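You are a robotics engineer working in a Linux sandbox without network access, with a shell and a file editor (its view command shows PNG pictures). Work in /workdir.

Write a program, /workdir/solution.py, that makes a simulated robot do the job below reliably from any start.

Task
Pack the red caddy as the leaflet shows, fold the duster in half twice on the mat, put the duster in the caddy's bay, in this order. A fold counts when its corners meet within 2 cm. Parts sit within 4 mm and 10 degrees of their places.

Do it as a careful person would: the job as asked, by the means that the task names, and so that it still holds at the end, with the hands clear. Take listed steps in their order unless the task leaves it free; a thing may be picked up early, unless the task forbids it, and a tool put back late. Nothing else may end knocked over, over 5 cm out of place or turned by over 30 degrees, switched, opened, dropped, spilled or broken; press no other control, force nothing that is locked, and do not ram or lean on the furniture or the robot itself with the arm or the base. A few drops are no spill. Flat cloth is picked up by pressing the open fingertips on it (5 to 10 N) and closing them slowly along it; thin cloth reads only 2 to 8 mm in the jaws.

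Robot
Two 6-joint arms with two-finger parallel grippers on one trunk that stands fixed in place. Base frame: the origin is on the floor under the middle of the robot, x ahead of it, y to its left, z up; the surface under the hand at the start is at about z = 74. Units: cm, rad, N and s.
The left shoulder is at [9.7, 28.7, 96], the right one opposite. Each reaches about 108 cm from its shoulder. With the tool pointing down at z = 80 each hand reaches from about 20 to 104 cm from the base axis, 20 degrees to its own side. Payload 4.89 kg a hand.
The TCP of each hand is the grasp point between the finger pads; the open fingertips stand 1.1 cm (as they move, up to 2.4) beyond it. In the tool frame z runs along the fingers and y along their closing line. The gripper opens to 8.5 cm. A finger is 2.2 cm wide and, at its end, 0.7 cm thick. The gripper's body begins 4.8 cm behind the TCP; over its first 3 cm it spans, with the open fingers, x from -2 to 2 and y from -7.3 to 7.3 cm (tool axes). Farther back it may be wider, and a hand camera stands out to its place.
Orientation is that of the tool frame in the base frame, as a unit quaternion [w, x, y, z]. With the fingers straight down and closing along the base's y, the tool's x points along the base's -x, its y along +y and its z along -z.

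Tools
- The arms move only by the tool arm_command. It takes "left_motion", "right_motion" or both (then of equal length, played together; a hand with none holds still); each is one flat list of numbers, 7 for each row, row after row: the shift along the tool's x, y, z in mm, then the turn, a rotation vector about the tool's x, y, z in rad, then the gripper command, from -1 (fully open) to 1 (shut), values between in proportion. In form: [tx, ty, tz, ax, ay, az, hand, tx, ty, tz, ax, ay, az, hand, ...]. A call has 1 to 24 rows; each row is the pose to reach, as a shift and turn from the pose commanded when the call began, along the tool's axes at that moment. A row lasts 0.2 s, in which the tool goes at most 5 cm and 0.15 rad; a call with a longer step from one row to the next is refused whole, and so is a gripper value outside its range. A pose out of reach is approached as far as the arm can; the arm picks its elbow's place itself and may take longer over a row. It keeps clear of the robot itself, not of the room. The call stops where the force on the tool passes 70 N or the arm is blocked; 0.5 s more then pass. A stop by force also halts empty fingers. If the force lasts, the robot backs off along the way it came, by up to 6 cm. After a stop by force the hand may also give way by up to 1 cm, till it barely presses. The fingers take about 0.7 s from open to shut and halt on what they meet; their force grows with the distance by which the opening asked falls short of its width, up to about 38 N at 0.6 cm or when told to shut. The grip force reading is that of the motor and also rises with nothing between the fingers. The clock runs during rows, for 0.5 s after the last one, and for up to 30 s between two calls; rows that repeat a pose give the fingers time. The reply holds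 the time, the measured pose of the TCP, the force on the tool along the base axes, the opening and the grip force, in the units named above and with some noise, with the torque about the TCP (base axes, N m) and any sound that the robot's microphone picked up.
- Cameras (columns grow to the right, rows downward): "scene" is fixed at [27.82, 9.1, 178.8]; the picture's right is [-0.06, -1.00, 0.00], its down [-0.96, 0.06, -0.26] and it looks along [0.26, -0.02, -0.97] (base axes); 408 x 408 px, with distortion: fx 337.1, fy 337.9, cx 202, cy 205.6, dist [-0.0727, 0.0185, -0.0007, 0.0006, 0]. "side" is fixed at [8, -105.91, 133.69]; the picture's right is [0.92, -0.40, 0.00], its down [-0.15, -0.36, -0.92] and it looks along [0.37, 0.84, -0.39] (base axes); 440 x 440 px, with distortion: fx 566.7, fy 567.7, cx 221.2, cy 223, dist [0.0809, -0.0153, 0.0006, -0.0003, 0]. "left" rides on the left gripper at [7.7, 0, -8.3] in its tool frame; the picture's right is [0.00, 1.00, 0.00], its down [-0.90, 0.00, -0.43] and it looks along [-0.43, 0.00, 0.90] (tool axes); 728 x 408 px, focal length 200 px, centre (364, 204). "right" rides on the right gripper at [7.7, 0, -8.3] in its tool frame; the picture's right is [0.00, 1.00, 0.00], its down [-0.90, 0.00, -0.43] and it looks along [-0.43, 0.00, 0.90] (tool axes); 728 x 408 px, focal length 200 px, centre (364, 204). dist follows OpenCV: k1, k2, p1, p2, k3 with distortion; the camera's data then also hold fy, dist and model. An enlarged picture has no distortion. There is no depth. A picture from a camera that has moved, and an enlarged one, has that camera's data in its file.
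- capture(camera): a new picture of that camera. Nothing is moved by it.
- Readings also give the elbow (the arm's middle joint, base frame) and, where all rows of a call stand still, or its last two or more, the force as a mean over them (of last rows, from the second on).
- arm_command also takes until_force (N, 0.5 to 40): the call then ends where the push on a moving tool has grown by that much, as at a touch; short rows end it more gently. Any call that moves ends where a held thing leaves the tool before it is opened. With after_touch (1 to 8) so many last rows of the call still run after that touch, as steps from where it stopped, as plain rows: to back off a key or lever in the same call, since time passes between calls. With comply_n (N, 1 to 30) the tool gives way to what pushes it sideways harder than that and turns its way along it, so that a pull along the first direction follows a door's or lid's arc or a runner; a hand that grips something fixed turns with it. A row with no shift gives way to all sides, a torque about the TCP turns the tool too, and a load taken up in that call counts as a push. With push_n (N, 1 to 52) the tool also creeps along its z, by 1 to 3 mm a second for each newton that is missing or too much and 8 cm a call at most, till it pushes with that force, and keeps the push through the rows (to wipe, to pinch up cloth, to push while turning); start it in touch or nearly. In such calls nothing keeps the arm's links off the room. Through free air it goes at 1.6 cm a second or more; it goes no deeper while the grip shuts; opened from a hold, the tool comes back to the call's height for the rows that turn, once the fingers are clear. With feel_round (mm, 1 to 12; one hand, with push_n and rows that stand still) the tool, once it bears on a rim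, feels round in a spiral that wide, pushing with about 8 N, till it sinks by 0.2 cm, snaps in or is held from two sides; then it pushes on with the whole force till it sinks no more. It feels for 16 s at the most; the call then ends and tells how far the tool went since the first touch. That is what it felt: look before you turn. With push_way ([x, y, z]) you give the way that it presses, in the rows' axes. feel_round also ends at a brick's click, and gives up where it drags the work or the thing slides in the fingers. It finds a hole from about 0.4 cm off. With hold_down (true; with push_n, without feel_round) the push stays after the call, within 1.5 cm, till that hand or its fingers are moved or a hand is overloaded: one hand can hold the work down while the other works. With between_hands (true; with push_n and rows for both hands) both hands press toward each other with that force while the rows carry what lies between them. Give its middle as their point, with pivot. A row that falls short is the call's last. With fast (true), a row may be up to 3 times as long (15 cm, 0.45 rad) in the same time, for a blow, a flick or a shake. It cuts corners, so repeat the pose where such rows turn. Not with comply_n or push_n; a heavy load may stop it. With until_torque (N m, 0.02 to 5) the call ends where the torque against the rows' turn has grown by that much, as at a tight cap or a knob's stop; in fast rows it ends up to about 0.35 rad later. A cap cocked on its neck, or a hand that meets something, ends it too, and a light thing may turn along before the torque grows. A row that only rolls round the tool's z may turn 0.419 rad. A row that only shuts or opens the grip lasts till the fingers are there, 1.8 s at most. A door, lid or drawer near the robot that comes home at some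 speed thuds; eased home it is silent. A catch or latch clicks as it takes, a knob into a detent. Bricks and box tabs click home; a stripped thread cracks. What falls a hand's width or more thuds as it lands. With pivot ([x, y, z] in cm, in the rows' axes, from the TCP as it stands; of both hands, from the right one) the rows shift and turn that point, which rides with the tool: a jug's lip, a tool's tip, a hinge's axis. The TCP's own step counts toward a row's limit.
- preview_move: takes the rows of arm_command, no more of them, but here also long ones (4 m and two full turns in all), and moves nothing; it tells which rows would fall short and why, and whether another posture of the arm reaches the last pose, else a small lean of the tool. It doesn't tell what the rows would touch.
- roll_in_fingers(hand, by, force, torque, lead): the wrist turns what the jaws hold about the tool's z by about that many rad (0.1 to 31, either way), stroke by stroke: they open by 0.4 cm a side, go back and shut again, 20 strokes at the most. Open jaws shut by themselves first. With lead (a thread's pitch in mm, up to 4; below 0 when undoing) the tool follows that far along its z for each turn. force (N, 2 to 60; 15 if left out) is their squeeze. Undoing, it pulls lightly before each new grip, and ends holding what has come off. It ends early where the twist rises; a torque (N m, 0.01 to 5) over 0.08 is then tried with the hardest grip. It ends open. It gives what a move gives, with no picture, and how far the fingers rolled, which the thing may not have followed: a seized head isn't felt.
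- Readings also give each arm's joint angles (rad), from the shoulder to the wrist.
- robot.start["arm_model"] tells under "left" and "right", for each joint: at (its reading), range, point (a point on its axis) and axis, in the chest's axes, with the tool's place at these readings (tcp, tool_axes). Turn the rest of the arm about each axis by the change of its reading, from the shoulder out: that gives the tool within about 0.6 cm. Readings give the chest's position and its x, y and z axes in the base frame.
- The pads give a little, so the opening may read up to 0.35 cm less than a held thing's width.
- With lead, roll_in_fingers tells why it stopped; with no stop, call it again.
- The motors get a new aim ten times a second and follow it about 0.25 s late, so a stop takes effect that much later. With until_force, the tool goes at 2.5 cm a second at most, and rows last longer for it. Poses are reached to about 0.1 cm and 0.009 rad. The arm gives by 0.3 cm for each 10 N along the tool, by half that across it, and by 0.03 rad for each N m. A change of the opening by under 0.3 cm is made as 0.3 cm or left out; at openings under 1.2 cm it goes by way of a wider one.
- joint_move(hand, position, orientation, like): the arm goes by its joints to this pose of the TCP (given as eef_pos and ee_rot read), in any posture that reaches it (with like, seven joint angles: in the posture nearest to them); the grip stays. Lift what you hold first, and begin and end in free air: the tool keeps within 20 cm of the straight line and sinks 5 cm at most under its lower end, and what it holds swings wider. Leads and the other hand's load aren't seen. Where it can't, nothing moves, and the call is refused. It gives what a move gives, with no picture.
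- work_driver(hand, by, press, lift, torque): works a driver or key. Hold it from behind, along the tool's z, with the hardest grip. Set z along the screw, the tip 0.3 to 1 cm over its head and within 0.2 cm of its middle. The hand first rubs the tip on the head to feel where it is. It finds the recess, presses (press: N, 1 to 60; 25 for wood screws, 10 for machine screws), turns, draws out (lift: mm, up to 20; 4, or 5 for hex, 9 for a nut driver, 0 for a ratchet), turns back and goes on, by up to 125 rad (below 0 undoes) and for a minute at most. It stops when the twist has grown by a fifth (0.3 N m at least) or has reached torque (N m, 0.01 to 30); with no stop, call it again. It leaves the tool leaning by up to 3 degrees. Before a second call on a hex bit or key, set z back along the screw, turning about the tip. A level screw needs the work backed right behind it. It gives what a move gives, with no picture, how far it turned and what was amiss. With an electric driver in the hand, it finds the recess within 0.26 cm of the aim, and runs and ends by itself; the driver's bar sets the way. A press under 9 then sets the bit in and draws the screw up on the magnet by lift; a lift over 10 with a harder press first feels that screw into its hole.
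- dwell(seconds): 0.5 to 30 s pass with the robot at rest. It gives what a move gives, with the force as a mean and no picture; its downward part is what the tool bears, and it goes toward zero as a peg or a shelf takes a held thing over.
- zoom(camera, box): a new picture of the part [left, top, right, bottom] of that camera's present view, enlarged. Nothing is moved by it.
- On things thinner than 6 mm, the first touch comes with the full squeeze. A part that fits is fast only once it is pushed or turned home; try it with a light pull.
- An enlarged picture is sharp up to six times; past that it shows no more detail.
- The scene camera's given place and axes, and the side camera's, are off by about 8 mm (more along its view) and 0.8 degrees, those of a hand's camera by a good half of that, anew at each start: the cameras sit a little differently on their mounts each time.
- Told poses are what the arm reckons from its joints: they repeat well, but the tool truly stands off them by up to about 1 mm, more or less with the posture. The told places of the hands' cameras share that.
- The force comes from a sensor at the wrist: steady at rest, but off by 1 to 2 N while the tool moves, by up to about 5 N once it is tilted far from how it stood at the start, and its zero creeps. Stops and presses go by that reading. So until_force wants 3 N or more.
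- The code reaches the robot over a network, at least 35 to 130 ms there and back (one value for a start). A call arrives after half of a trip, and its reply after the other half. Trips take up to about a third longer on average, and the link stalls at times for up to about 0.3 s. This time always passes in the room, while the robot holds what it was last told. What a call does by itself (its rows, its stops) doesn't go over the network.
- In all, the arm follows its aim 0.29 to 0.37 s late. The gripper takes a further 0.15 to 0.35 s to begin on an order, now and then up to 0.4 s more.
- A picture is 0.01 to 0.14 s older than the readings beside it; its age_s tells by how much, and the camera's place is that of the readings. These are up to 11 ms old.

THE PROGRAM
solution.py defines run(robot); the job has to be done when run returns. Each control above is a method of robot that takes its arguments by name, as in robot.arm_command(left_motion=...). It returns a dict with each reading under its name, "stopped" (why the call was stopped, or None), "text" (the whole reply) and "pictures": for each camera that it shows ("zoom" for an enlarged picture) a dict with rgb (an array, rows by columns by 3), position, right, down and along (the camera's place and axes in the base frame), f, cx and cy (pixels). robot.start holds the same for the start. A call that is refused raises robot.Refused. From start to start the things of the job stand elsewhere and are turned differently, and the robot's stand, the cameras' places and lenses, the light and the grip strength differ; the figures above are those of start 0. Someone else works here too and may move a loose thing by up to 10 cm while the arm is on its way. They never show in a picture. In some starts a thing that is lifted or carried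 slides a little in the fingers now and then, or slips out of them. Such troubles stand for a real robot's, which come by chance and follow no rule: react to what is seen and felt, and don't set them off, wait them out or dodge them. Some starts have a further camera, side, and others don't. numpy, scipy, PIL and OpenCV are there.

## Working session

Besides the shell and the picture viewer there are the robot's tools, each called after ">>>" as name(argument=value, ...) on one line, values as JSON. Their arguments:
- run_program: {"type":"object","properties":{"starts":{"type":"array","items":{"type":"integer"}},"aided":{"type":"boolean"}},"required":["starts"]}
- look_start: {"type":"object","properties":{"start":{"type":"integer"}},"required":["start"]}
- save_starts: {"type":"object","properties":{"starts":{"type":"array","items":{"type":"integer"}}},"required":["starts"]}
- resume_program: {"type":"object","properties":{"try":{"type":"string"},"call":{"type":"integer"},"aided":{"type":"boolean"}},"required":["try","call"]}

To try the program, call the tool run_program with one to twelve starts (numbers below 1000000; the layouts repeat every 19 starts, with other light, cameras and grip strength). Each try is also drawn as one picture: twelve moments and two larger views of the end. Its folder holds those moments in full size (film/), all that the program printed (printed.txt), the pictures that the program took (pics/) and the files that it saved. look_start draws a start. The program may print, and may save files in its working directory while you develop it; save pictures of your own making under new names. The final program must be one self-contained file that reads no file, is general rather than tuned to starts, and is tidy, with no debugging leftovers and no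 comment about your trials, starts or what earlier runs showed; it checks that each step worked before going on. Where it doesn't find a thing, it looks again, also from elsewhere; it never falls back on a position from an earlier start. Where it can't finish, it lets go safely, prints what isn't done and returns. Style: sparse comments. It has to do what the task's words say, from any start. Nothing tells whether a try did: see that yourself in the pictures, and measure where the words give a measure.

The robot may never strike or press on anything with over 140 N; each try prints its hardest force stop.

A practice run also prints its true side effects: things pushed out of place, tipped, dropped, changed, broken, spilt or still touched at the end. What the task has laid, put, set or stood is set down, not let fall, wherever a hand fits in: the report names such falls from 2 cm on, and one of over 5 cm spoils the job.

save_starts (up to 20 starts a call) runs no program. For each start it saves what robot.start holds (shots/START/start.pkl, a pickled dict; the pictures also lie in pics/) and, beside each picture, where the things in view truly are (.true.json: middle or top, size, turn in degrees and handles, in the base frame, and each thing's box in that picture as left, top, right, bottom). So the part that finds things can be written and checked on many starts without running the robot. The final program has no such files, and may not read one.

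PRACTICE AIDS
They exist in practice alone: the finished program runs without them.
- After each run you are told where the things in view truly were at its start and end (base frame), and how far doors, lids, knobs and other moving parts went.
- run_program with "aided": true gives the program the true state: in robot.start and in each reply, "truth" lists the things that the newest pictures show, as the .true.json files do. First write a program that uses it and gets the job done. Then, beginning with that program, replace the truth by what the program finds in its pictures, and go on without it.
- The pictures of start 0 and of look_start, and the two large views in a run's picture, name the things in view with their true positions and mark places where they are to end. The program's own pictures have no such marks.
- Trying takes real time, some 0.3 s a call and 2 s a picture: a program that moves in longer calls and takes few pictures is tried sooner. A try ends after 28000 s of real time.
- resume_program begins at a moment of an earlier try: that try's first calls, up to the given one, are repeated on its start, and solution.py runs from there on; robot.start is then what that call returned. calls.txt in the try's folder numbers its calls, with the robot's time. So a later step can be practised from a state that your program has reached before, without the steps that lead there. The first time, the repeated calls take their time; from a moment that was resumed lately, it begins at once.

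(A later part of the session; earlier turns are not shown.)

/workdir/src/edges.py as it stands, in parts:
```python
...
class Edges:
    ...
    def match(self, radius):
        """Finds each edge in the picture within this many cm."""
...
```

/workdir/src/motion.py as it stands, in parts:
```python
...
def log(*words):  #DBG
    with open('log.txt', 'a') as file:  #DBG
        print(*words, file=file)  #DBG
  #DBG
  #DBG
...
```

>>> run_program(starts=[38,39,40,41,42,43,44,46,47,48,51,52], aided=true)

```text
start 38: the program ran to its end; ended at 1966 s after 942 calls; force stops 0; side effects: none; picture: runs/110_start38/film.png
truly, at the start (base frame, cm): breakdown caddy middle [56.3, -24.0, 75.3], turned -90.0 degrees; chain lube can middle [66.0, -3.5, 79.4], turned -90.0 degrees; brake fluid bottle middle [66.0, 18.5, 78.4], turned -90.0 degrees; bulb carton middle [66.0, 7.5, 77.3], turned -90.0 degrees; patch tin middle [55.5, 7.5, 75.7], turned -90.0 degrees; fuse carton middle [45.5, -3.5, 75.6], turned -90.0 degrees; tape roll middle [55.5, 18.5, 75.4], turned -90.0 degrees; spark plug carton middle [55.5, -3.5, 75.6], turned -90.0 degrees; box spanner middle [45.5, 12.5, 75.5], turned -90.0 degrees; duster middle [71.2, 39.6, 75.9], its own corners [[62.3, 42.9, 74.5], [66.5, 39.5, 74.1], [67.9, 34.3, 75.4], [75.4, 49.8, 74.1]], 27% lying open; mat top [55.5, 7.5, 74.5], turned -90.0 degrees; caddy's bay top [47.7, -23.9, 74.3], turned -90.0 degrees; leaflet middle [85.9, 1.3, 87.3], turned -90.0 degrees; rubber mat middle [55.5, 7.5, 74.2], turned -90.0 degrees
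truly, at the end (base frame, cm): breakdown caddy middle [56.0, -25.3, 75.3], turned -99.0 degrees; chain lube can middle [71.3, -21.5, 80.3], turned -90.0 degrees; brake fluid bottle middle [70.5, -27.5, 79.3], turned -99.0 degrees; bulb carton middle [69.5, -33.6, 78.2], turned -99.0 degrees; patch tin middle [65.4, -20.6, 76.6], turned -99.0 degrees; fuse carton middle [64.5, -26.9, 76.5], turned -100.0 degrees; tape roll middle [63.5, -32.7, 76.3], turned -98.0 degrees; spark plug carton middle [59.8, -21.1, 76.5], turned -99.0 degrees; box spanner middle [58.2, -30.5, 76.4], turned -99.0 degrees; duster middle [51.2, 4.4, 75.2], its own corners [[59.1, 5.7, 74.6], [61.1, 5.4, 74.9], [60.7, 0.9, 74.6], [59.4, 4.3, 74.9]], 29% lying open; mat top [55.5, 7.5, 74.5], turned -90.0 degrees; caddy's bay top [47.5, -23.9, 74.3], turned -99.0 degrees
Trying again: the chain lube can has turned in the fingers.

start 39: the program ran to its end; ended at 2092 s after 993 calls; force stops 0; side effects: none; picture: runs/110_start39/film.png
truly, at the start (base frame, cm): breakdown caddy middle [55.0, -39.9, 75.3], turned -90.0 degrees; chain lube can middle [64.7, -18.7, 79.4], turned -90.0 degrees; brake fluid bottle middle [64.5, 3.3, 78.4], turned -90.0 degrees; bulb carton middle [64.6, -7.7, 77.3], turned -90.0 degrees; patch tin middle [54.1, -7.8, 75.7], turned -90.0 degrees; fuse carton middle [44.2, -18.9, 75.6], turned -90.0 degrees; tape roll middle [54.0, 3.2, 75.4], turned -90.0 degrees; spark plug carton middle [54.2, -18.8, 75.6], turned -90.0 degrees; box spanner middle [44.0, -2.9, 75.5], turned -90.0 degrees; duster middle [71.8, 25.6, 75.9], its own corners [[65.6, 32.8, 75.6], [69.7, 25.7, 74.1], [67.7, 20.9, 74.8], [77.0, 33.2, 74.1]], 25%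 lying open; mat top [54.1, -7.8, 74.5], turned -90.0 degrees; caddy's bay top [46.4, -39.9, 74.3], turned -90.0 degrees; leaflet middle [85.7, -12.3, 87.3], turned -91.0 degrees; rubber mat middle [54.1, -7.8, 74.2], turned -90.0 degrees
truly, at the end (base frame, cm): breakdown caddy middle [55.0, -39.9, 75.3], turned -90.0 degrees; chain lube can middle [69.4, -33.6, 80.3], turned -84.0 degrees; brake fluid bottle middle [69.6, -39.8, 79.3], turned -90.0 degrees; bulb carton middle [69.6, -46.0, 78.2], turned -90.0 degrees; patch tin middle [63.5, -33.7, 76.6], turned -89.0 degrees; fuse carton middle [63.5, -40.0, 76.5], turned -89.0 degrees; tape roll middle [63.7, -45.9, 76.3], turned -90.0 degrees; spark plug carton middle [58.0, -35.1, 76.5], turned -89.0 degrees; box spanner middle [58.0, -44.6, 76.4], turned -90.0 degrees; duster middle [51.7, -10.9, 75.5], its own corners [[61.6, -12.6, 74.6], [58.1, -9.1, 74.8], [59.8, -10.5, 75.5], [60.9, -13.0, 75.5]], 25% lying open; mat top [54.1, -7.8, 74.5], turned -89.0 degrees; caddy's bay top [46.4, -39.9, 74.3], turned -90.0 degrees; rubber mat middle [54.1, -7.8, 74.2], turned -89.0 degrees; leaflet middle [85.7, -12.3, 87.3], turned -91.0 degrees

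start 40: the program ran to its end; ended at 1162 s after 580 calls; force stops 0; side effects: none; picture: runs/110_start40/film.png
truly, at the start (base frame, cm): breakdown caddy middle [49.9, -32.5, 75.3], turned -91.0 degrees; chain lube can middle [61.0, -13.5, 79.4], turned -90.0 degrees; brake fluid bottle middle [61.0, 8.5, 78.4], turned -90.0 degrees; bulb carton middle [61.0, -2.5, 77.3], turned -90.0 degrees; patch tin middle [50.5, -2.5, 75.7], turned -90.0 degrees; fuse carton middle [40.5, -13.5, 75.6], turned -90.0 degrees; tape roll middle [50.5, 8.5, 75.4], turned -90.0 degrees; spark plug carton middle [50.5, -13.5, 75.6], turned -90.0 degrees; box spanner middle [40.5, 2.5, 75.5], turned -90.0 degrees; duster middle [63.0, 28.6, 75.9], its own corners [[56.5, 35.2, 75.5], [61.1, 28.3, 74.1], [57.8, 23.9, 74.4], [68.6, 35.8, 74.1]], 25% lying open; mat top [50.5, -2.5, 74.5], turned -90.0 degrees; caddy's bay top [41.3, -32.4, 74.3], turned -91.0 degrees; leaflet middle [81.0, -8.4, 87.3], turned -92.0 degrees; rubber mat middle [50.5, -2.5, 74.2], turned -90.0 degrees
truly, at the end (base frame, cm): breakdown caddy middle [49.9, -32.5, 75.3], turned -91.0 degrees; chain lube can middle [67.8, -26.2, 78.4], turned -83.0 degrees; brake fluid bottle middle [64.4, -32.7, 79.3], turned -91.0 degrees; bulb carton middle [64.4, -39.0, 78.2], turned -91.0 degrees; patch tin middle [58.5, -26.4, 76.6], turned -108.0 degrees; fuse carton middle [58.5, -32.8, 76.5], turned -91.0 degrees; tape roll middle [58.5, -38.8, 76.3], turned -90.0 degrees; spark plug carton middle [53.0, -27.8, 76.5], turned -91.0 degrees; box spanner middle [53.0, -37.4, 76.4], turned -91.0 degrees; duster middle [48.7, -3.7, 75.1], its own corners [[59.5, -3.4, 74.6], [57.6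, -6.1, 74.6], [56.6, -4.1, 75.6], [54.7, -2.0, 74.8]], 30% lying open; mat top [50.5, -2.5, 74.5], turned -90.0 degrees; caddy's bay top [41.3, -32.4, 74.3], turned -91.0 degrees; rubber mat middle [50.5, -2.5, 74.2], turned -90.0 degrees; leaflet middle [81.6, -8.5, 87.3], turned -91.0 degrees
Trying again: a move was stopped (stopped in row 8 (right hand): the held thing left the tool; the commanded pose is now the measured one).

start 41: the program ran to its end; ended at 887 s after 449 calls; force stops 0; side effects: none; picture: runs/110_start41/film.png
truly, at the start (base frame, cm): breakdown caddy middle [70.0, -34.2, 75.3], turned -86.0 degrees; chain lube can middle [81.0, -13.5, 79.4], turned -90.0 degrees; brake fluid bottle middle [81.0, 8.5, 78.4], turned -90.0 degrees; bulb carton middle [81.0, -2.5, 77.3], turned -90.0 degrees; patch tin middle [70.5, -2.5, 75.7], turned -90.0 degrees; fuse carton middle [60.5, -13.5, 75.6], turned -90.0 degrees; tape roll middle [70.5, 8.5, 75.4], turned -90.0 degrees; spark plug carton middle [70.5, -13.5, 75.6], turned -90.0 degrees; box spanner middle [60.5, 2.5, 75.5], turned -90.0 degrees; duster middle [78.6, 28.3, 75.8], its own corners [[70.7, 33.4, 76.7], [76.2, 28.6, 74.2], [73.7, 23.4, 74.6], [85.8, 36.0, 74.1]], 27% lying open; mat top [70.5, -2.5, 74.5], turned -90.0 degrees; caddy's bay top [61.4, -34.8, 74.3], turned -86.0 degrees; rubber mat middle [70.5, -2.5, 74.2], turned -90.0 degrees
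truly, at the end (base frame, cm): breakdown caddy middle [70.0, -34.2, 75.3], turned -86.0 degrees; chain lube can middle [84.1, -27.1, 80.3], turned -86.0 degrees; brake fluid bottle middle [84.5, -33.2, 79.3], turned -86.0 degrees; bulb carton middle [85.0, -39.4, 78.2], turned -86.0 degrees; patch tin middle [78.0, -27.6, 76.6], turned -86.0 degrees; fuse carton middle [78.6, -33.8, 76.5], turned -86.0 degrees; tape roll middle [79.0, -39.9, 76.3], turned -87.0 degrees; spark plug carton middle [72.6, -29.4, 76.5], turned -86.0 degrees; box spanner middle [73.4, -38.9, 76.4], turned -86.0 degrees; duster middle [65.0, -5.3, 75.1], its own corners [[72.8, -4.7, 76.0], [74.5, -5.8, 74.8], [75.8, -6.4, 74.9], [70.2, -2.0, 74.7]], 29% lying open; mat top [70.5, -2.5, 74.5], turned -90.0 degrees; caddy's bay top [61.4, -34.8, 74.3], turned -86.0 degrees

start 42: the program ran to its end; ended at 904 s after 437 calls; force stops 0; side effects: none; picture: runs/110_start42/film.png
truly, at the start (base frame, cm): breakdown caddy middle [94.8, -37.3, 75.3], turned -41.0 degrees; chain lube can middle [88.0, -15.9, 79.4], turned -45.0 degrees; brake fluid bottle middle [72.5, -0.4, 78.4], turned -45.0 degrees; bulb carton middle [80.3, -8.1, 77.3], turned -45.0 degrees; patch tin middle [72.8, -15.6, 75.7], turned -45.0 degrees; fuse carton middle [73.5, -30.4, 75.6], turned -45.0 degrees; tape roll middle [65.1, -7.8, 75.4], turned -45.0 degrees; spark plug carton middle [80.6, -23.3, 75.6], turned -45.0 degrees; box spanner middle [62.2, -19.1, 75.5], turned -45.0 degrees; duster middle [57.4, 15.4, 75.8], its own corners [[49.0, 14.5, 76.1], [55.9, 13.0, 74.1], [56.9, 7.4, 74.1], [58.7, 25.1, 74.1]], 25% lying open; mat top [72.8, -15.6, 74.5], turned -45.0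 degrees; caddy's bay top [89.1, -43.8, 74.3], turned -41.0 degrees; rubber mat middle [72.8, -15.6, 74.2], turned -45.0 degrees
truly, at the end (base frame, cm): breakdown caddy middle [94.9, -37.3, 75.3], turned -42.0 degrees; chain lube can middle [99.9, -22.3, 80.3], turned -42.0 degrees; brake fluid bottle middle [104.6, -26.4, 79.3], turned -42.0 degrees; bulb carton middle [109.1, -30.6, 78.2], turned -42.0 degrees; patch tin middle [96.0, -26.8, 76.6], turned -42.0 degrees; fuse carton middle [100.8, -31.0, 76.5], turned -42.0 degrees; tape roll middle [105.2, -35.1, 76.3], turned -42.0 degrees; spark plug carton middle [93.3, -31.9, 76.5], turned -42.0 degrees; box spanner middle [100.6, -38.2, 76.4], turned -42.0 degrees; duster middle [68.3, -13.4, 74.8], its own corners [[65.4, -28.4, 74.6], [82.8, -7.4, 74.7], [81.0, -8.1, 75.6], [60.8, -26.6, 74.6]], 54% lying open; mat top [72.8, -15.5, 74.5], turned -45.0 degrees; caddy's bay top [89.1, -43.7, 74.3], turned -42.0 degrees; rubber mat middle [72.8, -15.5, 74.2], turned -45.0 degrees; leaflet middle [99.3, 0.5, 87.3], turned -46.0 degrees

start 43: the program ran to its end; ended at 2008 s after 971 calls; force stops 0; side effects: none; picture: runs/110_start43/film.png
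truly, at the start (base frame, cm): breakdown caddy middle [60.2, -28.7, 75.3], turned -90.0 degrees; chain lube can middle [71.0, -8.5, 79.4], turned -90.0 degrees; brake fluid bottle middle [71.0, 13.5, 78.4], turned -90.0 degrees; bulb carton middle [71.0, 2.5, 77.3], turned -90.0 degrees; patch tin middle [60.5, 2.5, 75.7], turned -90.0 degrees; fuse carton middle [50.5, -8.5, 75.6], turned -90.0 degrees; tape roll middle [60.5, 13.5, 75.4], turned -90.0 degrees; spark plug carton middle [60.5, -8.5, 75.6], turned -90.0 degrees; box spanner middle [50.5, 7.5, 75.5], turned -90.0 degrees; duster middle [76.6, 35.6, 75.8], its own corners [[68.4, 39.9, 76.0], [74.2, 35.1, 74.1], [72.6, 29.3, 75.3], [81.1, 46.1, 74.0]], 29% lying open; mat top [60.5, 2.5, 74.5], turned -90.0 degrees; caddy's bay top [51.6, -28.7, 74.3], turned -90.0 degrees; rubber mat middle [60.5, 2.5, 74.2], turned -90.0 degrees; leaflet middle [91.2, -1.6, 87.3], turned -85.0 degrees
truly, at the end (base frame, cm): breakdown caddy middle [60.2, -28.7, 75.3], turned -90.0 degrees; chain lube can middle [74.8, -22.5, 80.3], turned -90.0 degrees; brake fluid bottle middle [74.8, -28.7, 79.3], turned -90.0 degrees; bulb carton middle [74.8, -34.8, 78.2], turned -90.0 degrees; patch tin middle [68.8, -22.5, 76.6], turned -90.0 degrees; fuse carton middle [68.8, -28.8, 76.5], turned -90.0 degrees; tape roll middle [68.8, -34.8, 76.3], turned -90.0 degrees; spark plug carton middle [63.2, -24.0, 76.5], turned -90.0 degrees; box spanner middle [63.3, -33.4, 76.4], turned -90.0 degrees; duster middle [51.3, -29.7, 75.2], its own corners [[58.6, -23.2, 74.9], [56.6, -23.9, 74.5], [58.1, -24.3, 75.8], [57.2, -22.8, 74.7]], 25% lying open; mat top [60.5, 2.5, 74.5], turned -90.0 degrees; caddy's bay top [51.6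, -28.7, 74.3], turned -90.0 degrees; rubber mat middle [60.5, 2.5, 74.2], turned -90.0 degrees; leaflet middle [91.4, -1.6, 87.3], turned -86.0 degrees

start 44: the program ran to its end; ended at 2508 s after 1234 calls; force stops 0; side effects: none; picture: runs/110_start44/film.png
truly, at the start (base frame, cm): breakdown caddy middle [70.2, -39.2, 75.3], turned -92.0 degrees; chain lube can middle [81.0, -18.5, 79.4], turned -90.0 degrees; brake fluid bottle middle [81.0, 3.5, 78.4], turned -90.0 degrees; bulb carton middle [81.0, -7.5, 77.3], turned -90.0 degrees; patch tin middle [70.5, -7.5, 75.7], turned -90.0 degrees; fuse carton middle [60.5, -18.5, 75.6], turned -90.0 degrees; tape roll middle [70.5, 3.5, 75.4], turned -90.0 degrees; spark plug carton middle [70.5, -18.5, 75.6], turned -90.0 degrees; box spanner middle [60.5, -2.5, 75.5], turned -90.0 degrees; duster middle [86.0, 26.5, 75.9], its own corners [[78.4, 31.8, 75.6], [84.0, 25.6, 74.1], [84.3, 19.1, 78.2], [90.0, 36.2, 73.9]], 26% lying open; mat top [70.5, -7.5, 74.5], turned -90.0 degrees; caddy's bay top [61.7, -38.9, 74.3], turned -92.0 degrees; rubber mat middle [70.5, -7.5, 74.2], turned -90.0 degrees; leaflet middle [101.4, -14.6, 87.3], turned -92.0 degrees
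truly, at the end (base frame, cm): breakdown caddy middle [70.2, -39.2, 75.3], turned -92.0 degrees; chain lube can middle [85.1, -33.5, 80.3], turned -92.0 degrees; brake fluid bottle middle [84.9, -39.7, 79.3], turned -92.0 degrees; bulb carton middle [84.6, -46.0, 78.2], turned -92.0 degrees; patch tin middle [79.0, -33.4, 76.6], turned -92.0 degrees; fuse carton middle [78.9, -39.8, 76.5], turned -92.0 degrees; tape roll middle [78.5, -45.7, 76.3], turned -92.0 degrees; spark plug carton middle [73.5, -34.6, 76.5], turned -92.0 degrees; box spanner middle [73.2, -44.1, 76.4], turned -92.0 degrees; duster middle [65.6, -6.9, 74.7], its own corners [[78.5, -19.9, 76.1], [78.4, 6.2, 76.1], [51.8, 6.4, 75.0], [52.7, -19.9, 74.1]], 100% lying open; mat top [70.6, -7.5, 74.5], turned -90.0 degrees; caddy's bay top [61.7, -38.9, 74.3], turned -92.0 degrees; rubber mat middle [70.6, -7.5, 74.2], turned -90.0 degrees; leaflet middle [101.4, -14.6, 87.3], turned -92.0 degrees
Trying again: the brake fluid bottle does not go into its pocket.

start 46: the program ran to its end; ended at 2630 s after 1177 calls; force stops 0; side effects: none; picture: runs/110_start46/film.png
truly, at the start (base frame, cm): breakdown caddy middle [59.8, -34.3, 75.3], turned -90.0 degrees; chain lube can middle [71.0, -13.5, 79.4], turned -90.0 degrees; brake fluid bottle middle [71.0, 8.5, 78.4], turned -90.0 degrees; bulb carton middle [71.0, -2.5, 77.3], turned -90.0 degrees; patch tin middle [60.5, -2.5, 75.7], turned -90.0 degrees; fuse carton middle [50.5, -13.5, 75.6], turned -90.0 degrees; tape roll middle [60.5, 8.5, 75.4], turned -90.0 degrees; spark plug carton middle [60.5, -13.5, 75.6], turned -90.0 degrees; box spanner middle [50.5, 2.5, 75.5], turned -90.0 degrees; duster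 middle [71.0, 31.8, 76.0], its own corners [[62.8, 33.5, 76.2], [68.0, 30.8, 74.1], [69.3, 24.9, 74.7], [73.7, 40.9, 73.9]], 24% lying open; mat top [60.5, -2.5, 74.5], turned -90.0 degrees; caddy's bay top [51.2, -34.3, 74.3], turned -90.0 degrees; leaflet middle [90.9, -7.8, 87.3], turned -89.0 degrees; rubber mat middle [60.5, -2.5, 74.2], turned -90.0 degrees
truly, at the end (base frame, cm): breakdown caddy middle [59.8, -34.3, 75.3], turned -90.0 degrees; chain lube can middle [74.4, -28.2, 80.3], turned -90.0 degrees; brake fluid bottle middle [74.4, -34.4, 79.3], turned -91.0 degrees; bulb carton middle [74.4, -40.5, 78.2], turned -91.0 degrees; patch tin middle [68.5, -28.3, 76.6], turned -90.0 degrees; fuse carton middle [68.3, -34.5, 76.5], turned -90.0 degrees; tape roll middle [68.5, -40.6, 76.3], turned -90.0 degrees; spark plug carton middle [62.8, -29.7, 76.5], turned -90.0 degrees; box spanner middle [62.7, -39.1, 76.4], turned -90.0 degrees; duster middle [62.4, -4.3, 74.7], its own corners [[49.9, -19.1, 74.6], [47.9, 7.6, 75.3], [74.8, 10.3, 75.3], [75.3, -14.8, 75.5]], 97% lying open; mat top [60.6, -2.5, 74.5], turned -90.0 degrees; caddy's bay top [51.2, -34.3, 74.3], turned -90.0 degrees; rubber mat middle [60.6, -2.5, 74.2], turned -90.0 degrees; leaflet middle [90.9, -7.8, 87.3], turned -89.0 degrees

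start 47: the program ran to its end; ended at 838 s after 432 calls; force stops 0; side effects: none; picture: runs/110_start47/film.png
truly, at the start (base frame, cm): breakdown caddy middle [101.9, -31.6, 75.3], turned -43.0 degrees; chain lube can middle [95.1, -8.8, 79.4], turned -45.0 degrees; brake fluid bottle middle [79.5, 6.7, 78.4], turned -45.0 degrees; bulb carton middle [87.3, -1.1, 77.3], turned -45.0 degrees; patch tin middle [79.9, -8.5, 75.7], turned -45.0 degrees; fuse carton middle [80.6, -23.3, 75.6], turned -45.0 degrees; tape roll middle [72.1, -0.7, 75.4], turned -45.0 degrees; spark plug carton middle [87.7, -16.3, 75.6], turned -45.0 degrees; box spanner middle [69.3, -12.0, 75.5], turned -45.0 degrees; duster middle [65.4, 25.5, 75.8], its own corners [[56.1, 24.4, 76.3], [64.1, 23.5, 74.1], [67.5, 18.3, 74.7], [62.7, 35.4, 74.0]], 28% lying open; mat top [79.9, -8.5, 74.5], turned -45.0 degrees; caddy's bay top [96.0, -37.9, 74.3], turned -43.0 degrees; rubber mat middle [79.9, -8.5, 74.2], turned -45.0 degrees
truly, at the end (base frame, cm): breakdown caddy middle [101.9, -32.6, 75.3], turned -43.0 degrees; chain lube can middle [107.2, -17.8, 80.3], turned -42.0 degrees; brake fluid bottle middle [111.7, -21.9, 79.3], turned -42.0 degrees; bulb carton middle [116.3, -26.1, 78.2], turned -42.0 degrees; patch tin middle [103.2, -22.3, 76.6], turned -43.0 degrees; fuse carton middle [107.8, -26.5, 76.5], turned -42.0 degrees; tape roll middle [112.3, -30.5, 76.3], turned -42.0 degrees; spark plug carton middle [100.5, -27.3, 76.5], turned -43.0 degrees; box spanner middle [107.6, -33.8, 76.9], turned -42.0 degrees; duster middle [75.1, -6.0, 74.8], its own corners [[68.6, -18.5, 75.9], [87.2, -0.2, 76.1], [90.5, -1.8, 75.0], [70.6,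 -20.9, 75.2]], 53% lying open; mat top [79.9, -8.5, 74.5], turned -45.0 degrees; caddy's bay top [96.1, -39.0, 74.3], turned -43.0 degrees; rubber mat middle [79.9, -8.5, 74.2], turned -45.0 degrees; leaflet middle [103.3, 11.2, 87.3], turned -50.0 degrees

start 48: the program ran to its end; ended at 943 s after 473 calls; force stops 0; side effects: none; picture: runs/110_start48/film.png
truly, at the start (base frame, cm): breakdown caddy middle [65.7, -28.6, 75.3], turned -88.0 degrees; chain lube can middle [76.0, -8.5, 79.4], turned -90.0 degrees; brake fluid bottle middle [76.0, 13.5, 78.4], turned -90.0 degrees; bulb carton middle [76.0, 2.5, 77.3], turned -90.0 degrees; patch tin middle [65.5, 2.5, 75.7], turned -90.0 degrees; fuse carton middle [55.5, -8.5, 75.6], turned -90.0 degrees; tape roll middle [65.5, 13.5, 75.4], turned -90.0 degrees; spark plug carton middle [65.5, -8.5, 75.6], turned -90.0 degrees; box spanner middle [55.5, 7.5, 75.5], turned -90.0 degrees; duster middle [80.2, 34.2, 76.0], its own corners [[75.9, 44.9, 74.1], [78.5, 35.0, 74.1], [76.0, 28.8, 74.3], [84.8, 44.1, 74.1]], 29% lying open; mat top [65.5, 2.5, 74.5], turned -90.0 degrees; caddy's bay top [57.1, -28.9, 74.3], turned -88.0 degrees; rubber mat middle [65.5, 2.5, 74.2], turned -90.0 degrees
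truly, at the end (base frame, cm): breakdown caddy middle [65.7, -28.6, 75.3], turned -88.0 degrees; chain lube can middle [80.1, -21.9, 80.3], turned -88.0 degrees; brake fluid bottle middle [80.3, -28.1, 79.3], turned -88.0 degrees; bulb carton middle [80.4, -34.3, 78.2], turned -88.0 degrees; patch tin middle [74.1, -22.2, 76.6], turned -88.0 degrees; fuse carton middle [74.3, -28.6, 76.5], turned -88.0 degrees; tape roll middle [74.6, -34.5, 76.3], turned -88.0 degrees; spark plug carton middle [68.6, -23.8, 76.5], turned -88.0 degrees; box spanner middle [68.9, -33.3, 76.4], turned -88.0 degrees; duster middle [56.5, -29.1, 75.0], its own corners [[62.6, -21.3, 74.5], [60.0, -21.5, 74.5], [61.2, -22.4, 75.4], [61.7, -21.0, 75.7]], 27% lying open; mat top [65.5, 2.5, 74.5], turned -90.0 degrees; caddy's bay top [57.1, -28.9, 74.3], turned -88.0 degrees; rubber mat middle [65.5, 2.5, 74.2], turned -90.0 degrees; leaflet middle [95.5, -3.0, 87.3], turned -90.0 degrees

start 51: the program ran to its end; ended at 2254 s after 1045 calls; force stops 0; side effects: none; picture: runs/110_start51/film.png
truly, at the start (base frame, cm): breakdown caddy middle [76.5, -38.5, 75.3], turned -90.0 degrees; chain lube can middle [86.0, -18.5, 79.4], turned -90.0 degrees; brake fluid bottle middle [86.0, 3.5, 78.4], turned -90.0 degrees; bulb carton middle [86.0, -7.5, 77.3], turned -90.0 degrees; patch tin middle [75.5, -7.5, 75.7], turned -90.0 degrees; fuse carton middle [65.5, -18.5, 75.6], turned -90.0 degrees; tape roll middle [75.5, 3.5, 75.4], turned -90.0 degrees; spark plug carton middle [75.5, -18.5, 75.6], turned -90.0 degrees; box spanner middle [65.5, -2.5, 75.5], turned -90.0 degrees; duster middle [92.3, 24.4, 76.0], its own corners [[85.7, 31.3, 75.3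], [90.9, 24.9, 74.2], [88.4, 19.4, 77.6], [97.4, 33.9, 74.1]], 29% lying open; mat top [75.5, -7.5, 74.5], turned -90.0 degrees; caddy's bay top [67.9, -38.5, 74.3], turned -90.0 degrees; rubber mat middle [75.5, -7.5, 74.2], turned -90.0 degrees
truly, at the end (base frame, cm): breakdown caddy middle [76.5, -38.5, 75.3], turned -90.0 degrees; chain lube can middle [91.1, -32.4, 80.3], turned -90.0 degrees; brake fluid bottle middle [91.2, -38.5, 79.3], turned -90.0 degrees; bulb carton middle [91.1, -44.8, 78.2], turned -90.0 degrees; patch tin middle [85.1, -32.4, 76.6], turned -90.0 degrees; fuse carton middle [85.1, -38.7, 76.5], turned -90.0 degrees; tape roll middle [85.1, -44.7, 76.3], turned -80.0 degrees; spark plug carton middle [79.4, -33.7, 76.5], turned -90.0 degrees; box spanner middle [79.5, -43.3, 76.4], turned -90.0 degrees; duster middle [80.6, -3.8, 74.7], its own corners [[93.7, -17.9, 74.6], [67.8, -15.7, 74.6], [67.5, 10.3, 75.2], [93.9, 8.3, 74.1]], 99% lying open; mat top [77.3, -6.3, 74.5], turned -89.0 degrees; caddy's bay top [67.9, -38.5, 74.3], turned -90.0 degrees; rubber mat middle [77.3, -6.3, 74.2], turned -89.0 degrees; leaflet middle [106.7, -14.8, 87.3], turned -89.0 degrees
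Trying again: a move was stopped (stopped in row 8 (right hand): the held thing left the tool; the commanded pose is now the measured one).
Trying again: a move was stopped (stopped in row 21 (right hand): the held thing left the tool; the commanded pose is now the measured one).
Trying again: the brake fluid bottle was not gripped squarely.
Trying again: a move was stopped (stopped in row 8 (right hand): the held thing left the tool; the commanded pose is now the measured one).
Trying again: a move was stopped (stopped in row 3 (right hand): the held thing left the tool; the commanded pose is now the measured one).

start 52: the program crashed; ended at 251 s after 175 calls; force stops 0; side effects: none; picture: runs/110_start52/film.png
truly, at the start (base frame, cm): breakdown caddy middle [66.5, -23.5, 75.3], turned -90.0 degrees; chain lube can middle [74.3, -4.5, 79.4], turned -92.0 degrees; brake fluid bottle middle [75.2, 17.5, 78.4], turned -92.0 degrees; bulb carton middle [74.8, 6.5, 77.3], turned -92.0 degrees; patch tin middle [64.3, 6.9, 75.7], turned -92.0 degrees; fuse carton middle [53.8, -3.6, 75.6], turned -92.0 degrees; tape roll middle [64.8, 17.9, 75.4], turned -92.0 degrees; spark plug carton middle [63.8, -4.1, 75.6], turned -92.0 degrees; box spanner middle [54.5, 12.3, 75.5], turned -92.0 degrees; duster middle [82.8, 41.7, 75.8], its own corners [[74.4, 44.3, 74.8], [80.2, 41.4, 74.1], [80.6, 36.0, 75.6], [85.3, 52.6, 72.8]], 28% lying open; mat top [64.3, 6.9, 74.5], turned -92.0 degrees; caddy's bay top [57.9, -23.5, 74.3], turned -90.0 degrees; rubber mat middle [64.3, 6.9, 74.2], turned -92.0 degrees
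truly, at the end (base frame, cm): breakdown caddy middle [66.5, -23.5, 75.3], turned -90.0 degrees; chain lube can middle [74.3, -4.5, 79.4], turned -92.0 degrees; brake fluid bottle middle [81.1, -23.1, 79.7], turned -92.0 degrees; bulb carton middle [81.1, -29.8, 78.2], turned -90.0 degrees; patch tin middle [64.3, 6.9, 75.7], turned -92.0 degrees; fuse carton middle [53.8, -3.6, 75.6], turned -92.0 degrees; tape roll middle [64.8, 17.9, 75.4], turned -92.0 degrees; spark plug carton middle [63.8, -4.1, 75.6], turned -92.0 degrees; box spanner middle [54.5, 12.3, 75.5], turned -92.0 degrees; duster middle [82.8, 41.7, 75.8], its own corners [[74.4, 44.3, 74.8], [80.2, 41.4, 74.1], [80.6, 36.0, 75.6], [85.3, 52.6, 72.8]], 28% lying open; mat top [64.3, 6.9, 74.5], turned -92.0 degrees; caddy's bay top [57.9, -23.5, 74.3], turned -90.0 degrees; rubber mat middle [64.3, 6.9, 74.2], turned -92.0 degrees; leaflet middle [95.6, 2.2, 87.3], turned -90.0 degrees
Trying again: the brake fluid bottle does not go into its pocket.
Trying again: the brake fluid bottle was not found.
Traceback (most recent call last):
  File "solution.py", line 1054, in pack
    spot, width, yaw = self.approach(part)
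                       ~~~~~~~~~~~~~^^^^^^
  File "solution.py", line 945, in approach
    self.survey([part])
    ~~~~~~~~~~~^^^^^^^^
  File "solution.py", line 874, in survey
    raise Failed(f'the {missing[0].name} was not found')
<run_path>.Failed: the brake fluid bottle was not found

During handling of the above exception, another exception occurred:

Traceback (most recent call last):
  File "solution.py", line 1846, in run
    else: job=Job(robot); job.stand_aside(job.rig.left); job.pack_caddy(); log('PACKED',job.rig.reply['clock'],'FIX',job.hand_camera.fix.round(3).tolist())
                                                         ~~~~~~~~~~~~~~^^
  File "solution.py", line 1721, in pack_caddy
    self.packer.pack_all()
    ~~~~~~~~~~~~~~~~~~~~^^
  File "solution.py", line 1085, in pack_all
    self.pack(part)
    ~~~~~~~~~^^^^^^
  File "solution.py", line 1077, in pack
    self.survey([part])
    ~~~~~~~~~~~^^^^^^^^
  File "solution.py", line 874, in survey
    raise Failed(f'the {missing[0].name} was not found')
<run_path>.Failed: the brake fluid bottle was not found
```

```bash
cd /workdir; for d in runs/110_*; do echo "== $(basename $d)"; grep 'PACKED\|FLAT\|VAR\|FOLD\|gathered\|nudged\|FAIL\|BAY\|ridge' $d/log.txt | sed "s/{0: '.*} \[/[/; s/'//g" | cut -c1-150; done
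```

```text
== 110_start38
PACKED 311.3 FIX [0.004, 0.008, 0.001, 0.004, 0.516, -0.356]
FLAT [27.6 27.7 27.4 27. ] diag 38.6 39.0 z [-0.3  0.   0.4  1. ]
VAR1 {short: 2.3, slow: 0}
   ridge [0.29, 0.83]
FOLD1 413 t618 Ba(-14.0,5.2,0.1) Bb(13.3,5.7,0.8) Ta(-13.9,2.7,0.8) Tb(14.0,2.9,0.2) [2.6, 3.0]
VAR {inset: 1.65, asym: 1.0, cin: 1.6}
  gathered [0.29, 0.31] t643 Ba(-13.6,5.3,0.1) Bb(6.3,7.3,0.9) Ta(-13.5,2.7,0.8) Tb(7.2,4.4,0.2) [2.7, 3.1]
   ridge [0.29, 0.31]
FOLD2 224 t662 Ba(1.8,6.0,1.3) Bb(-0.3,8.6,0.8) Ta(1.8,4.1,0.1) Tb(0.0,5.6,0.5) 5.0
 nudged by (0.7,0.7) [1.5, 0.08, 1.5] t677 Ba(1.8,6.0,1.3) Bb(0.2,9.0,0.8) Ta(1.8,4.1,0.1) Tb(0.7,6.3,0.5) 5.2
FLAT [25.9 27.6 27.6 27.5] diag 37.8 39.0 z [ 0.  -0.2 -0.4  0. ]
VAR1 {short: 2.3, slow: 1}
   ridge [0.52, 0.23]
FOLD1 393 t1893 Ba(-13.8,5.9,0.1) Bb(13.8,5.7,0.2) Ta(-13.4,3.9,0.4) Tb(14.0,2.7,0.2) [2.0, 3.0]
VAR {inset: 1.35, asym: 1.0, cin: 2.1}
  gathered [0.21, 0.57] t1917 Ba(-13.0,6.2,0.1) Bb(7.1,7.9,0.1) Ta(-13.0,4.1,0.3) Tb(7.7,3.3,0.3) [2.1, 4.6]
   ridge [0.21, 0.57]
FOLD2 213 t1937 Ba(2.7,5.9,0.5) Bb(-0.3,8.0,0.1) Ta(1.5,4.3,0.1) Tb(1.4,3.1,0.5) 5.2
 nudged by (-0.1,1.0) [2.5, -0.03, 1.0] t1950 Ba(2.7,5.9,0.4) Bb(-0.5,8.4,0.1) Ta(1.5,4.3,0.1) Tb(1.1,4.1,0.5) 4.6
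 nudged by (-0.1,1.5) [2.5, 0.08, 1.5] t1960 Ba(2.7,5.9,0.4) Bb(-0.7,8.8,0.1) Ta(1.5,4.3,0.1) Tb(0.7,5.5,0.4) 5.1
== 110_start39
PACKED 228.2 FIX [-0.007, 0.003, -0.002, -0.008, -0.073, 0.74]
FLAT [27.2 26.  27.3 27.1] diag 39.2 36.9 z [-0.6  0.4  0.  -0.4]
VAR1 {short: 2.3, slow: 1}
   ridge [0.4, 0.24]
FOLD1 393 t2016 Ba(-14.1,5.2,0.5) Bb(13.1,5.3,0.9) Ta(-12.3,3.7,0.7) Tb(14.3,3.0,0.2) [2.3, 2.7]
VAR {inset: 1.35, asym: 0.0, cin: 2.1}
  gathered [0.28, 0.28] t2048 Ba(-10.1,7.4,0.5) Bb(10.6,6.4,0.8) Ta(-8.9,4.7,0.8) Tb(12.0,3.4,0.2) [3.0, 3.3]
   ridge [0.28, 0.28]
FOLD2 191 t2066 Ba(1.5,7.4,0.1) Bb(1.0,6.5,1.0) Ta(1.1,3.4,0.8) Tb(1.5,3.7,2.0) 4.1
 nudged by (-0.0,1.0) [1.5, 0.08, 1.0] t2080 Ba(1.5,7.6,0.1) Bb(0.8,7.2,1.0) Ta(1.3,3.3,0.4) Tb(1.5,4.5,1.1) 4.3
 nudged by (-0.0,1.0) [1.5, 0.08, 1.5] t2088 Ba(1.3,8.1,0.1) Bb(0.5,7.9,1.0) Ta(1.3,3.1,0.3) Tb(1.5,5.3,1.0) 5.0
== 110_start40
PACKED 245.7 FIX [0.003, -0.0, 0.008, 0.377, 0.473, -0.792]
FLAT [27.6 27.5 27.7 27.5] diag 39.1 38.9 z [ 0.   0.6  0.4 -0.3]
VAR1 {short: 1.9, slow: 1}
   ridge [0.24, 0.37]
FOLD1 399 t1096 Ba(-15.0,5.0,0.3) Bb(12.4,7.2,0.1) Ta(-14.1,3.8,0.3) Tb(13.5,4.3,0.7) [1.5, 3.1]
VAR {inset: 1.35, asym: 0.0, cin: 1.6}
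  gathered [0.24, 0.37] t1128 Ba(-14.1,4.2,0.4) Bb(10.2,7.0,0.1) Ta(-12.4,2.5,0.3) Tb(10.7,4.3,0.4) [2.4, 2.8]
   ridge [0.24, 0.37]
FOLD2 218 t1146 Ba(4.4,5.6,0.1) Bb(1.1,6.3,0.1) Ta(1.8,1.3,0.3) Tb(1.4,3.6,1.1) 5.1
 nudged by (0.7,0.8) [2.5, 0.08, 1.0] t1158 Ba(4.4,5.7,0.1) Bb(1.1,6.3,0.1) Ta(2.0,1.4,0.3) Tb(1.8,4.2,1.1) 5.0
== 110_start41
PACKED 225.5 FIX [0.001, -0.002, -0.001, 0.226, 0.322, -0.726]
FLAT [27.2 27.1 27.6 27.4] diag 39.1 38.2 z [ 0.6  1.3  0.3 -0.3]
VAR1 {short: 1.9, slow: 0}
   ridge [0.32, 0.24]
FOLD1 413 t820 Ba(-13.2,7.1,0.1) Bb(14.2,5.3,0.1) Ta(-13.5,3.9,0.2) Tb(12.9,4.3,1.6) [2.2, 3.2]
VAR {inset: 1.65, asym: 1.0, cin: 1.6}
  gathered [0.48, 0.4] t845 Ba(-12.1,7.3,0.1) Bb(9.2,5.6,0.1) Ta(-12.3,3.5,0.3) Tb(8.4,3.9,1.3) [2.2, 3.8]
   ridge [0.44, 0.4]
FOLD2 215 t865 Ba(2.2,7.8,0.4) Bb(1.7,6.4,0.3) Ta(1.3,0.8,0.2) Tb(0.5,4.7,1.5) 7.1
 nudged by (1.0,-0.1) [1.5, 0.08, 1.0] t880 Ba(2.2,7.8,0.4) Bb(1.7,6.5,0.3) Ta(1.4,0.7,0.2) Tb(1.3,4.5,1.5) 7.1
== 110_start42
PACKED 301.1 FIX [0.004, 0.001, -0.007, -0.031, 0.123, 0.777]
FLAT [27.1 27.1 27.6 27.5] diag 38.4 38.9 z [0.5 0.7 0.5 0. ]
VAR1 {short: 2.3, slow: 0}
   ridge [0.7, 0.27]
FOLD1 419 t899 Ba(-12.7,7.1,0.1) Bb(14.4,4.6,0.2) Ta(-14.7,2.6,0.1) Tb(12.7,3.8,1.1) [2.1, 4.9]
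== 110_start43
PACKED 231.2 FIX [0.002, 0.005, -0.006, -0.004, 0.202, 0.31]
FLAT [26.8 27.6 27.6 26.7] diag 38.6 38.3 z [0.1 0.9 0.3 0.5]
VAR1 {short: 2.3, slow: 0}
   ridge [0.29, 0.72]
FOLD1 386 t1900 Ba(-15.0,4.7,0.1) Bb(12.3,5.7,0.1) Ta(-12.9,3.8,1.2) Tb(11.6,5.7,1.2) [1.3, 2.5]
VAR {inset: 1.35, asym: 0.0, cin: 2.1}
  gathered [0.24, 0.48] t1932 Ba(-11.7,6.6,0.1) Bb(10.1,6.0,0.1) Ta(-10.2,4.8,1.1) Tb(8.7,6.1,1.1) [1.7, 2.5]
   ridge [0.24, 0.48]
FOLD2 198 t1951 Ba(2.0,6.6,0.4) Bb(1.7,5.6,0.4) Ta(2.4,4.1,0.5) Tb(-0.1,6.3,1.6) 3.5
 nudged by (1.4,-0.4) [1.5, -0.03, 1.5] t1965 Ba(2.2,6.5,0.4) Bb(2.5,5.2,0.5) Ta(2.4,4.2,0.3) Tb(1.2,6.0,1.1) 2.3
 nudged by (1.2,-0.4) [1.5, 0.08, 1.5] t1973 Ba(3.1,6.2,0.4) Bb(3.6,4.9,0.3) Ta(2.4,4.2,0.1) Tb(2.4,5.7,0.9) 2.2
BAY 163 t2002 Ba(5.4,7.0,0.4) Bb(5.8,5.6,0.2) Ta(4.7,5.0,0.0) Tb(4.3,6.5,1.3) 2.2
== 110_start44
PACKED 343.8 FIX [-0.003, 0.01, 0.006, -0.026, -0.295, 0.474]
FLAT [27.  27.8 27.8 27.2] diag 38.6 39.0 z [0.  0.  0.1 0.2]
VAR1 {short: 2.3, slow: 0}
   ridge [0.36, 0.95]
FOLD1 388 t648 Ba(-14.2,4.8,0.1) Bb(13.6,6.1,0.1) Ta(-13.5,4.1,0.3) Tb(13.5,3.9,0.3) [1.0, 2.2]
VAR {inset: 1.65, asym: 1.0, cin: 1.6}
  gathered [0.88, 0.4] t675 Ba(-13.0,5.1,0.1) Bb(8.5,6.5,0.1) Ta(-12.8,4.0,0.3) Tb(8.8,3.8,0.3) [1.2, 2.7]
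   ridge [0.88, 0.4]
FOLD2 194 t694 Ba(1.3,7.5,0.3) Bb(1.5,7.6,0.4) Ta(0.3,7.1,0.1) Tb(1.7,5.0,0.6) 2.6
 nudged by (-0.3,1.5) [1.5, 0.08, 1.5] t708 Ba(1.2,7.7,0.2) Bb(1.3,7.9,0.3) Ta(0.3,7.1,0.1) Tb(1.4,6.3,0.6) 1.7
 nudged by (-0.2,1.0) [1.5, -0.03, 1.0] t716 Ba(1.2,7.7,0.2) Bb(1.0,8.6,0.1) Ta(0.3,7.1,0.1) Tb(1.1,7.2,0.6) 1.7
FAILED the duster could not be spread out
== 110_start46
PACKED 233.4 FIX [0.012, 0.005, -0.001, 0.351, 0.159, -0.028]
FLAT [27.5 27.3 26.2 26.5] diag 38.6 37.3 z [0.1 0.7 0.6 0.8]
VAR1 {short: 2.3, slow: 0}
   ridge [0.24, 0.27]
FOLD1 398 t523 Ba(-13.8,5.9,0.1) Bb(13.9,5.6,0.1) Ta(-12.8,4.8,1.1) Tb(13.6,5.6,1.6) [1.5, 1.8]
VAR {inset: 1.35, asym: 0.0, cin: 2.1}
  gathered [0.81, 1.0] t552 Ba(-13.6,5.1,0.1) Bb(13.4,4.0,0.3) Ta(-10.5,4.5,1.1) Tb(11.5,5.3,1.4) [2.5, 3.3]
   ridge [0.81, 1.0]
FOLD2 234 t571 Ba(7.2,-0.3,0.1) Bb(4.3,2.1,0.8) Ta(1.3,3.5,0.1) Tb(1.7,5.8,1.2) 8.3
FAILED the duster could not be spread out
== 110_start47
PACKED 269.0 FIX [0.005, 0.003, -0.0, 0.093, -0.118, 0.602]
FLAT [26.2 27.2 27.8 27.1] diag 38.2 38.4 z [1.3 1.3 0.  0. ]
VAR1 {short: 2.3, slow: 1}
   ridge [0.28, 0.36]
FOLD1 411 t834 Ba(-13.6,5.4,0.7) Bb(14.0,6.0,0.5) Ta(-13.3,2.3,1.4) Tb(12.8,2.5,1.6) [3.2, 3.8]
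== 110_start48
PACKED 212.8 FIX [0.004, 0.004, -0.002, 0.116, -0.332, 0.766]
FLAT [27.4 27.6 27.5 27.5] diag 38.9 38.9 z [0.6 0.  0.  0.9]
VAR1 {short: 2.3, slow: 1}
   ridge [0.8, 0.45]
FOLD1 400 t567 Ba(-13.4,5.6,0.8) Bb(13.9,5.2,0.1) Ta(-12.6,2.9,0.3) Tb(14.6,0.5,0.9) [2.9, 4.8]
FLAT [26.8 27.3 27.4 27.1] diag 38.7 38.1 z [-0.5  1.2  0.2 -0.2]
VAR1 {short: 1.9, slow: 0}
   ridge [0.35, 0.25]
FOLD1 415 t850 Ba(-12.6,6.1,1.2) Bb(14.8,5.1,0.6) Ta(-12.3,3.6,1.5) Tb(14.9,3.4,0.5) [1.8, 2.6]
VAR {inset: 1.65, asym: 1.0, cin: 1.6}
  gathered [0.45, 0.4] t874 Ba(-11.8,5.9,1.3) Bb(9.7,5.9,0.6) Ta(-11.7,3.4,1.4) Tb(9.7,3.3,0.5) [2.6, 2.6]
   ridge [0.45, 0.4]
FOLD2 221 t893 Ba(1.6,7.3,0.1) Bb(1.5,7.0,1.5) Ta(1.3,5.0,0.1) Tb(1.5,4.9,1.1) 2.6
 nudged by (0.1,1.0) [1.5, -0.03, 1.0] t906 Ba(1.5,7.5,0.1) Bb(1.5,7.1,1.3) Ta(1.3,5.0,0.1) Tb(1.3,5.7,1.0) 2.6
BAY 190 t936 Ba(7.5,5.8,0.0) Bb(7.9,4.9,1.2) Ta(7.4,3.2,0.0) Tb(6.5,4.3,0.9) 2.6
== 110_start51
PACKED 358.0 FIX [0.007, -0.007, 0.015, -0.154, -0.535, 0.042]
FAILED the duster could not be spread out
== 110_start52
```

```bash
cd /workdir; python3 - <<'E'
import glob,re
for d in sorted(glob.glob('runs/110_*')):
    out=[]
    for l in open(d+'/log.txt'):
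        m=re.match(r'round \d+ area (\d+)',l)
        if m: out.append(m[1]); continue
        m=re.match(r'  (iron|edge|tip|kite|triangle|flank|fetch) ?([\d.]*)',l)
        if m: out[-1]+={'iron':'i'+m[2][:3],'edge':'E','tip':'T','kite':'K','triangle':'A','flank':'F','fetch':'G'}[m[1]]; continue
        if 'LOST' in l: out[-1]+='!'
        m=re.match(r'   taut ([\d.]+)',l)
        if m: out[-1]+='%.0f'%float(m[1])
        if l.startswith('FLAT'): out.append('|')
    print(d[-2:],' '.join(out))
E
```

```text
38 201G 204T 316K33 328K33 348A25 762i1.1 770i0.7 767i0.7 770 | 226T 220T 313K33 405A25! 293K33 403A24 724i2.1 739i1.5 746E25 739i1.9 750i1.6 768i1.4 775i1.2 761E26 763i2.0 766E26 633E23 630F 298T 336K33 438A25! 309K33 282A25 706i2.6 742i1.7 739i2.0 743E25 705i2.6 728i2.0 747i1.1 748i1.4 761 |
39 192G 284K33 330A25 685i2.8 691E26 750i1.5 762i1.1 774i1.3 776i1.1 767E26! 313K33 379A25 671i2.1 680E24 750i1.7 755i1.3 770i1.6 769E25 746i2.0 753i2.2 764E26! 258K32 246K32 256F 361T 423K33 437A24 646i2.9 650E24 740i1.7 747i1.5 756i1.9 758i1.5 762E25 699i1.5 703i1.7 721E25 736i2.5 739i2.3 711E24 746i2.0 751i2.0 742F 275T 499E25 581E24 710i1.4 721i1.6 744i2.0 755 |
40 187G 303T 236T 283F 167T 306K32 336A25 744i1.1 755i1.5 760i1.6 762E25 745i2.4 753E26! 511E27 519E24 749i2.6 760F 439A21 635E26 622E26 743i1.9 746i2.1 767i0.9 772 |
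41 210G 303K33 358A25 682E26 652E22 721E26 760i1.3 774i1.0 774i1.1 766i0.9 777i1.3 781E26 778i1.3 781i0.9 781i1.0 783i0.9 776i1.0 777 |
42 187G 346K33 365A24 621E22 667E26 663E25 754i1.8 757i1.0 740i1.5 758i0.9 738E26 762i1.3 769i0.7 775 |
43 213G 291T 292T 437K33 424A24 758i1.9 767i1.5 769i1.7 773i1.2 771E25 714i1.7 729i1.4 753i1.5 761i1.2 761E25 678E22 730i2.2 742i2.5 759E26 714i1.5 726i1.2 746i2.1 753F 326T 441A23 753i2.9 763E26 752i2.8 760E26 741i2.0 758i1.7 760E26 761i1.9 763i2.0 768i2.0 771E25 746i2.4 747i2.1 766F 378K33 367A24 763i1.6 769i1.5 770i1.7 776i1.6 761E 735i1.7 744i1.4 743i1.6 750i1.3 744E24 695i1.6 745i1.0 747i1.4 752i1.5 760 |
44 195G 213T 312T 310K33 476E25 729i2.1 737i1.9 771i1.3 777 | 199T 306T 295F 276T 275T 274K33 364A21 600E24 758i1.5 766i1.4 756i1.9 759i1.6 736E26 711i2.8 745i1.9 717i2.0 721E27 763i1.5 765i1.6 763i1.8 764E25 687F 358T 558E30 367A23 704i1.6 719i1.3 769i1.5 773i1.2 774i1.3 776E25 772i1.3 775i1.4 770i1.4 773i1.2 759i1.2 763E25 711i2.2 728i1.5 763i1.9 766i1.4 768E26 774i1.6 778i1.3 776i1.4 776i1.4 765E33! 411K33 412A24 747i2.2 763i1.8 765i1.6 767i1.6 771E24 772i1.6 773i1.3 774i1.4 775i1.5 768E25 769i1.3
46 180G 216T 432K33 412A27 775i1.8 778i1.1 772i1.2 775i0.9 777 | 234T 327T 264K33 347A24 748i2.5 757i2.5 757E25 757i2.5 770i2.4 748E 750i2.4 753i2.4 742i2.1 773E25 744i2.7 760i2.4 754E25 737i2.4 765F 299T 296T 375F 259T 304T 231F 250T 290T 221F 130T 265T 323K33 373A21 688E23 663E26 639E24 703E25 737F 361T 335T 295F 154T 498E23 677E22 747i2.6 749E24 706i2.6 714i2.2 754E23 722i2.6 726F 298T 274T 321F 318K33 357A24 597E22 684i2.9 699E25 629E24 746i2.5
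47 208G 287T 286K33 348A24 629E24 759i1.2 767i1.1 771i1.2 769i1.0 773E 735E 566E24 757i1.1 768i0.8 775i1.2 776i1.0 774i1.0 776 |
48 207G 279T 375K33 427A26 633E24 736i1.9 765i1.3 779i0.9 787 | 400T 343K33 416A23 607E25 753i1.2 760i0.7 774i0.8 778 |
51 207G 277T 219T 283F 293T 355K33 320A24 600E23 752i1.5 759i1.8 766i1.9 768E26 730i2.1 748i2.1 761i2.1 765E26 686i2.1 694i2.0 753i2.1 761i1.4 772E25 726i2.3 758i2.1 735F 302T 369K33 378A25 687E25 740i1.5 759i1.2 773i2.0 765E25 768i1.5 771i2.0 771i2.0 775E26 768i1.9 771i1.9 748E25 699i2.2 717i2.1 705i1.8 720i1.5 698F 332T 347T 329F 315T 264K33 337A24 684i2.1 766i1.6 725i1.6 744i1.1 750i1.3 749E24 758i1.4 776i1.4 772i1.4 772i1.4
52 
```

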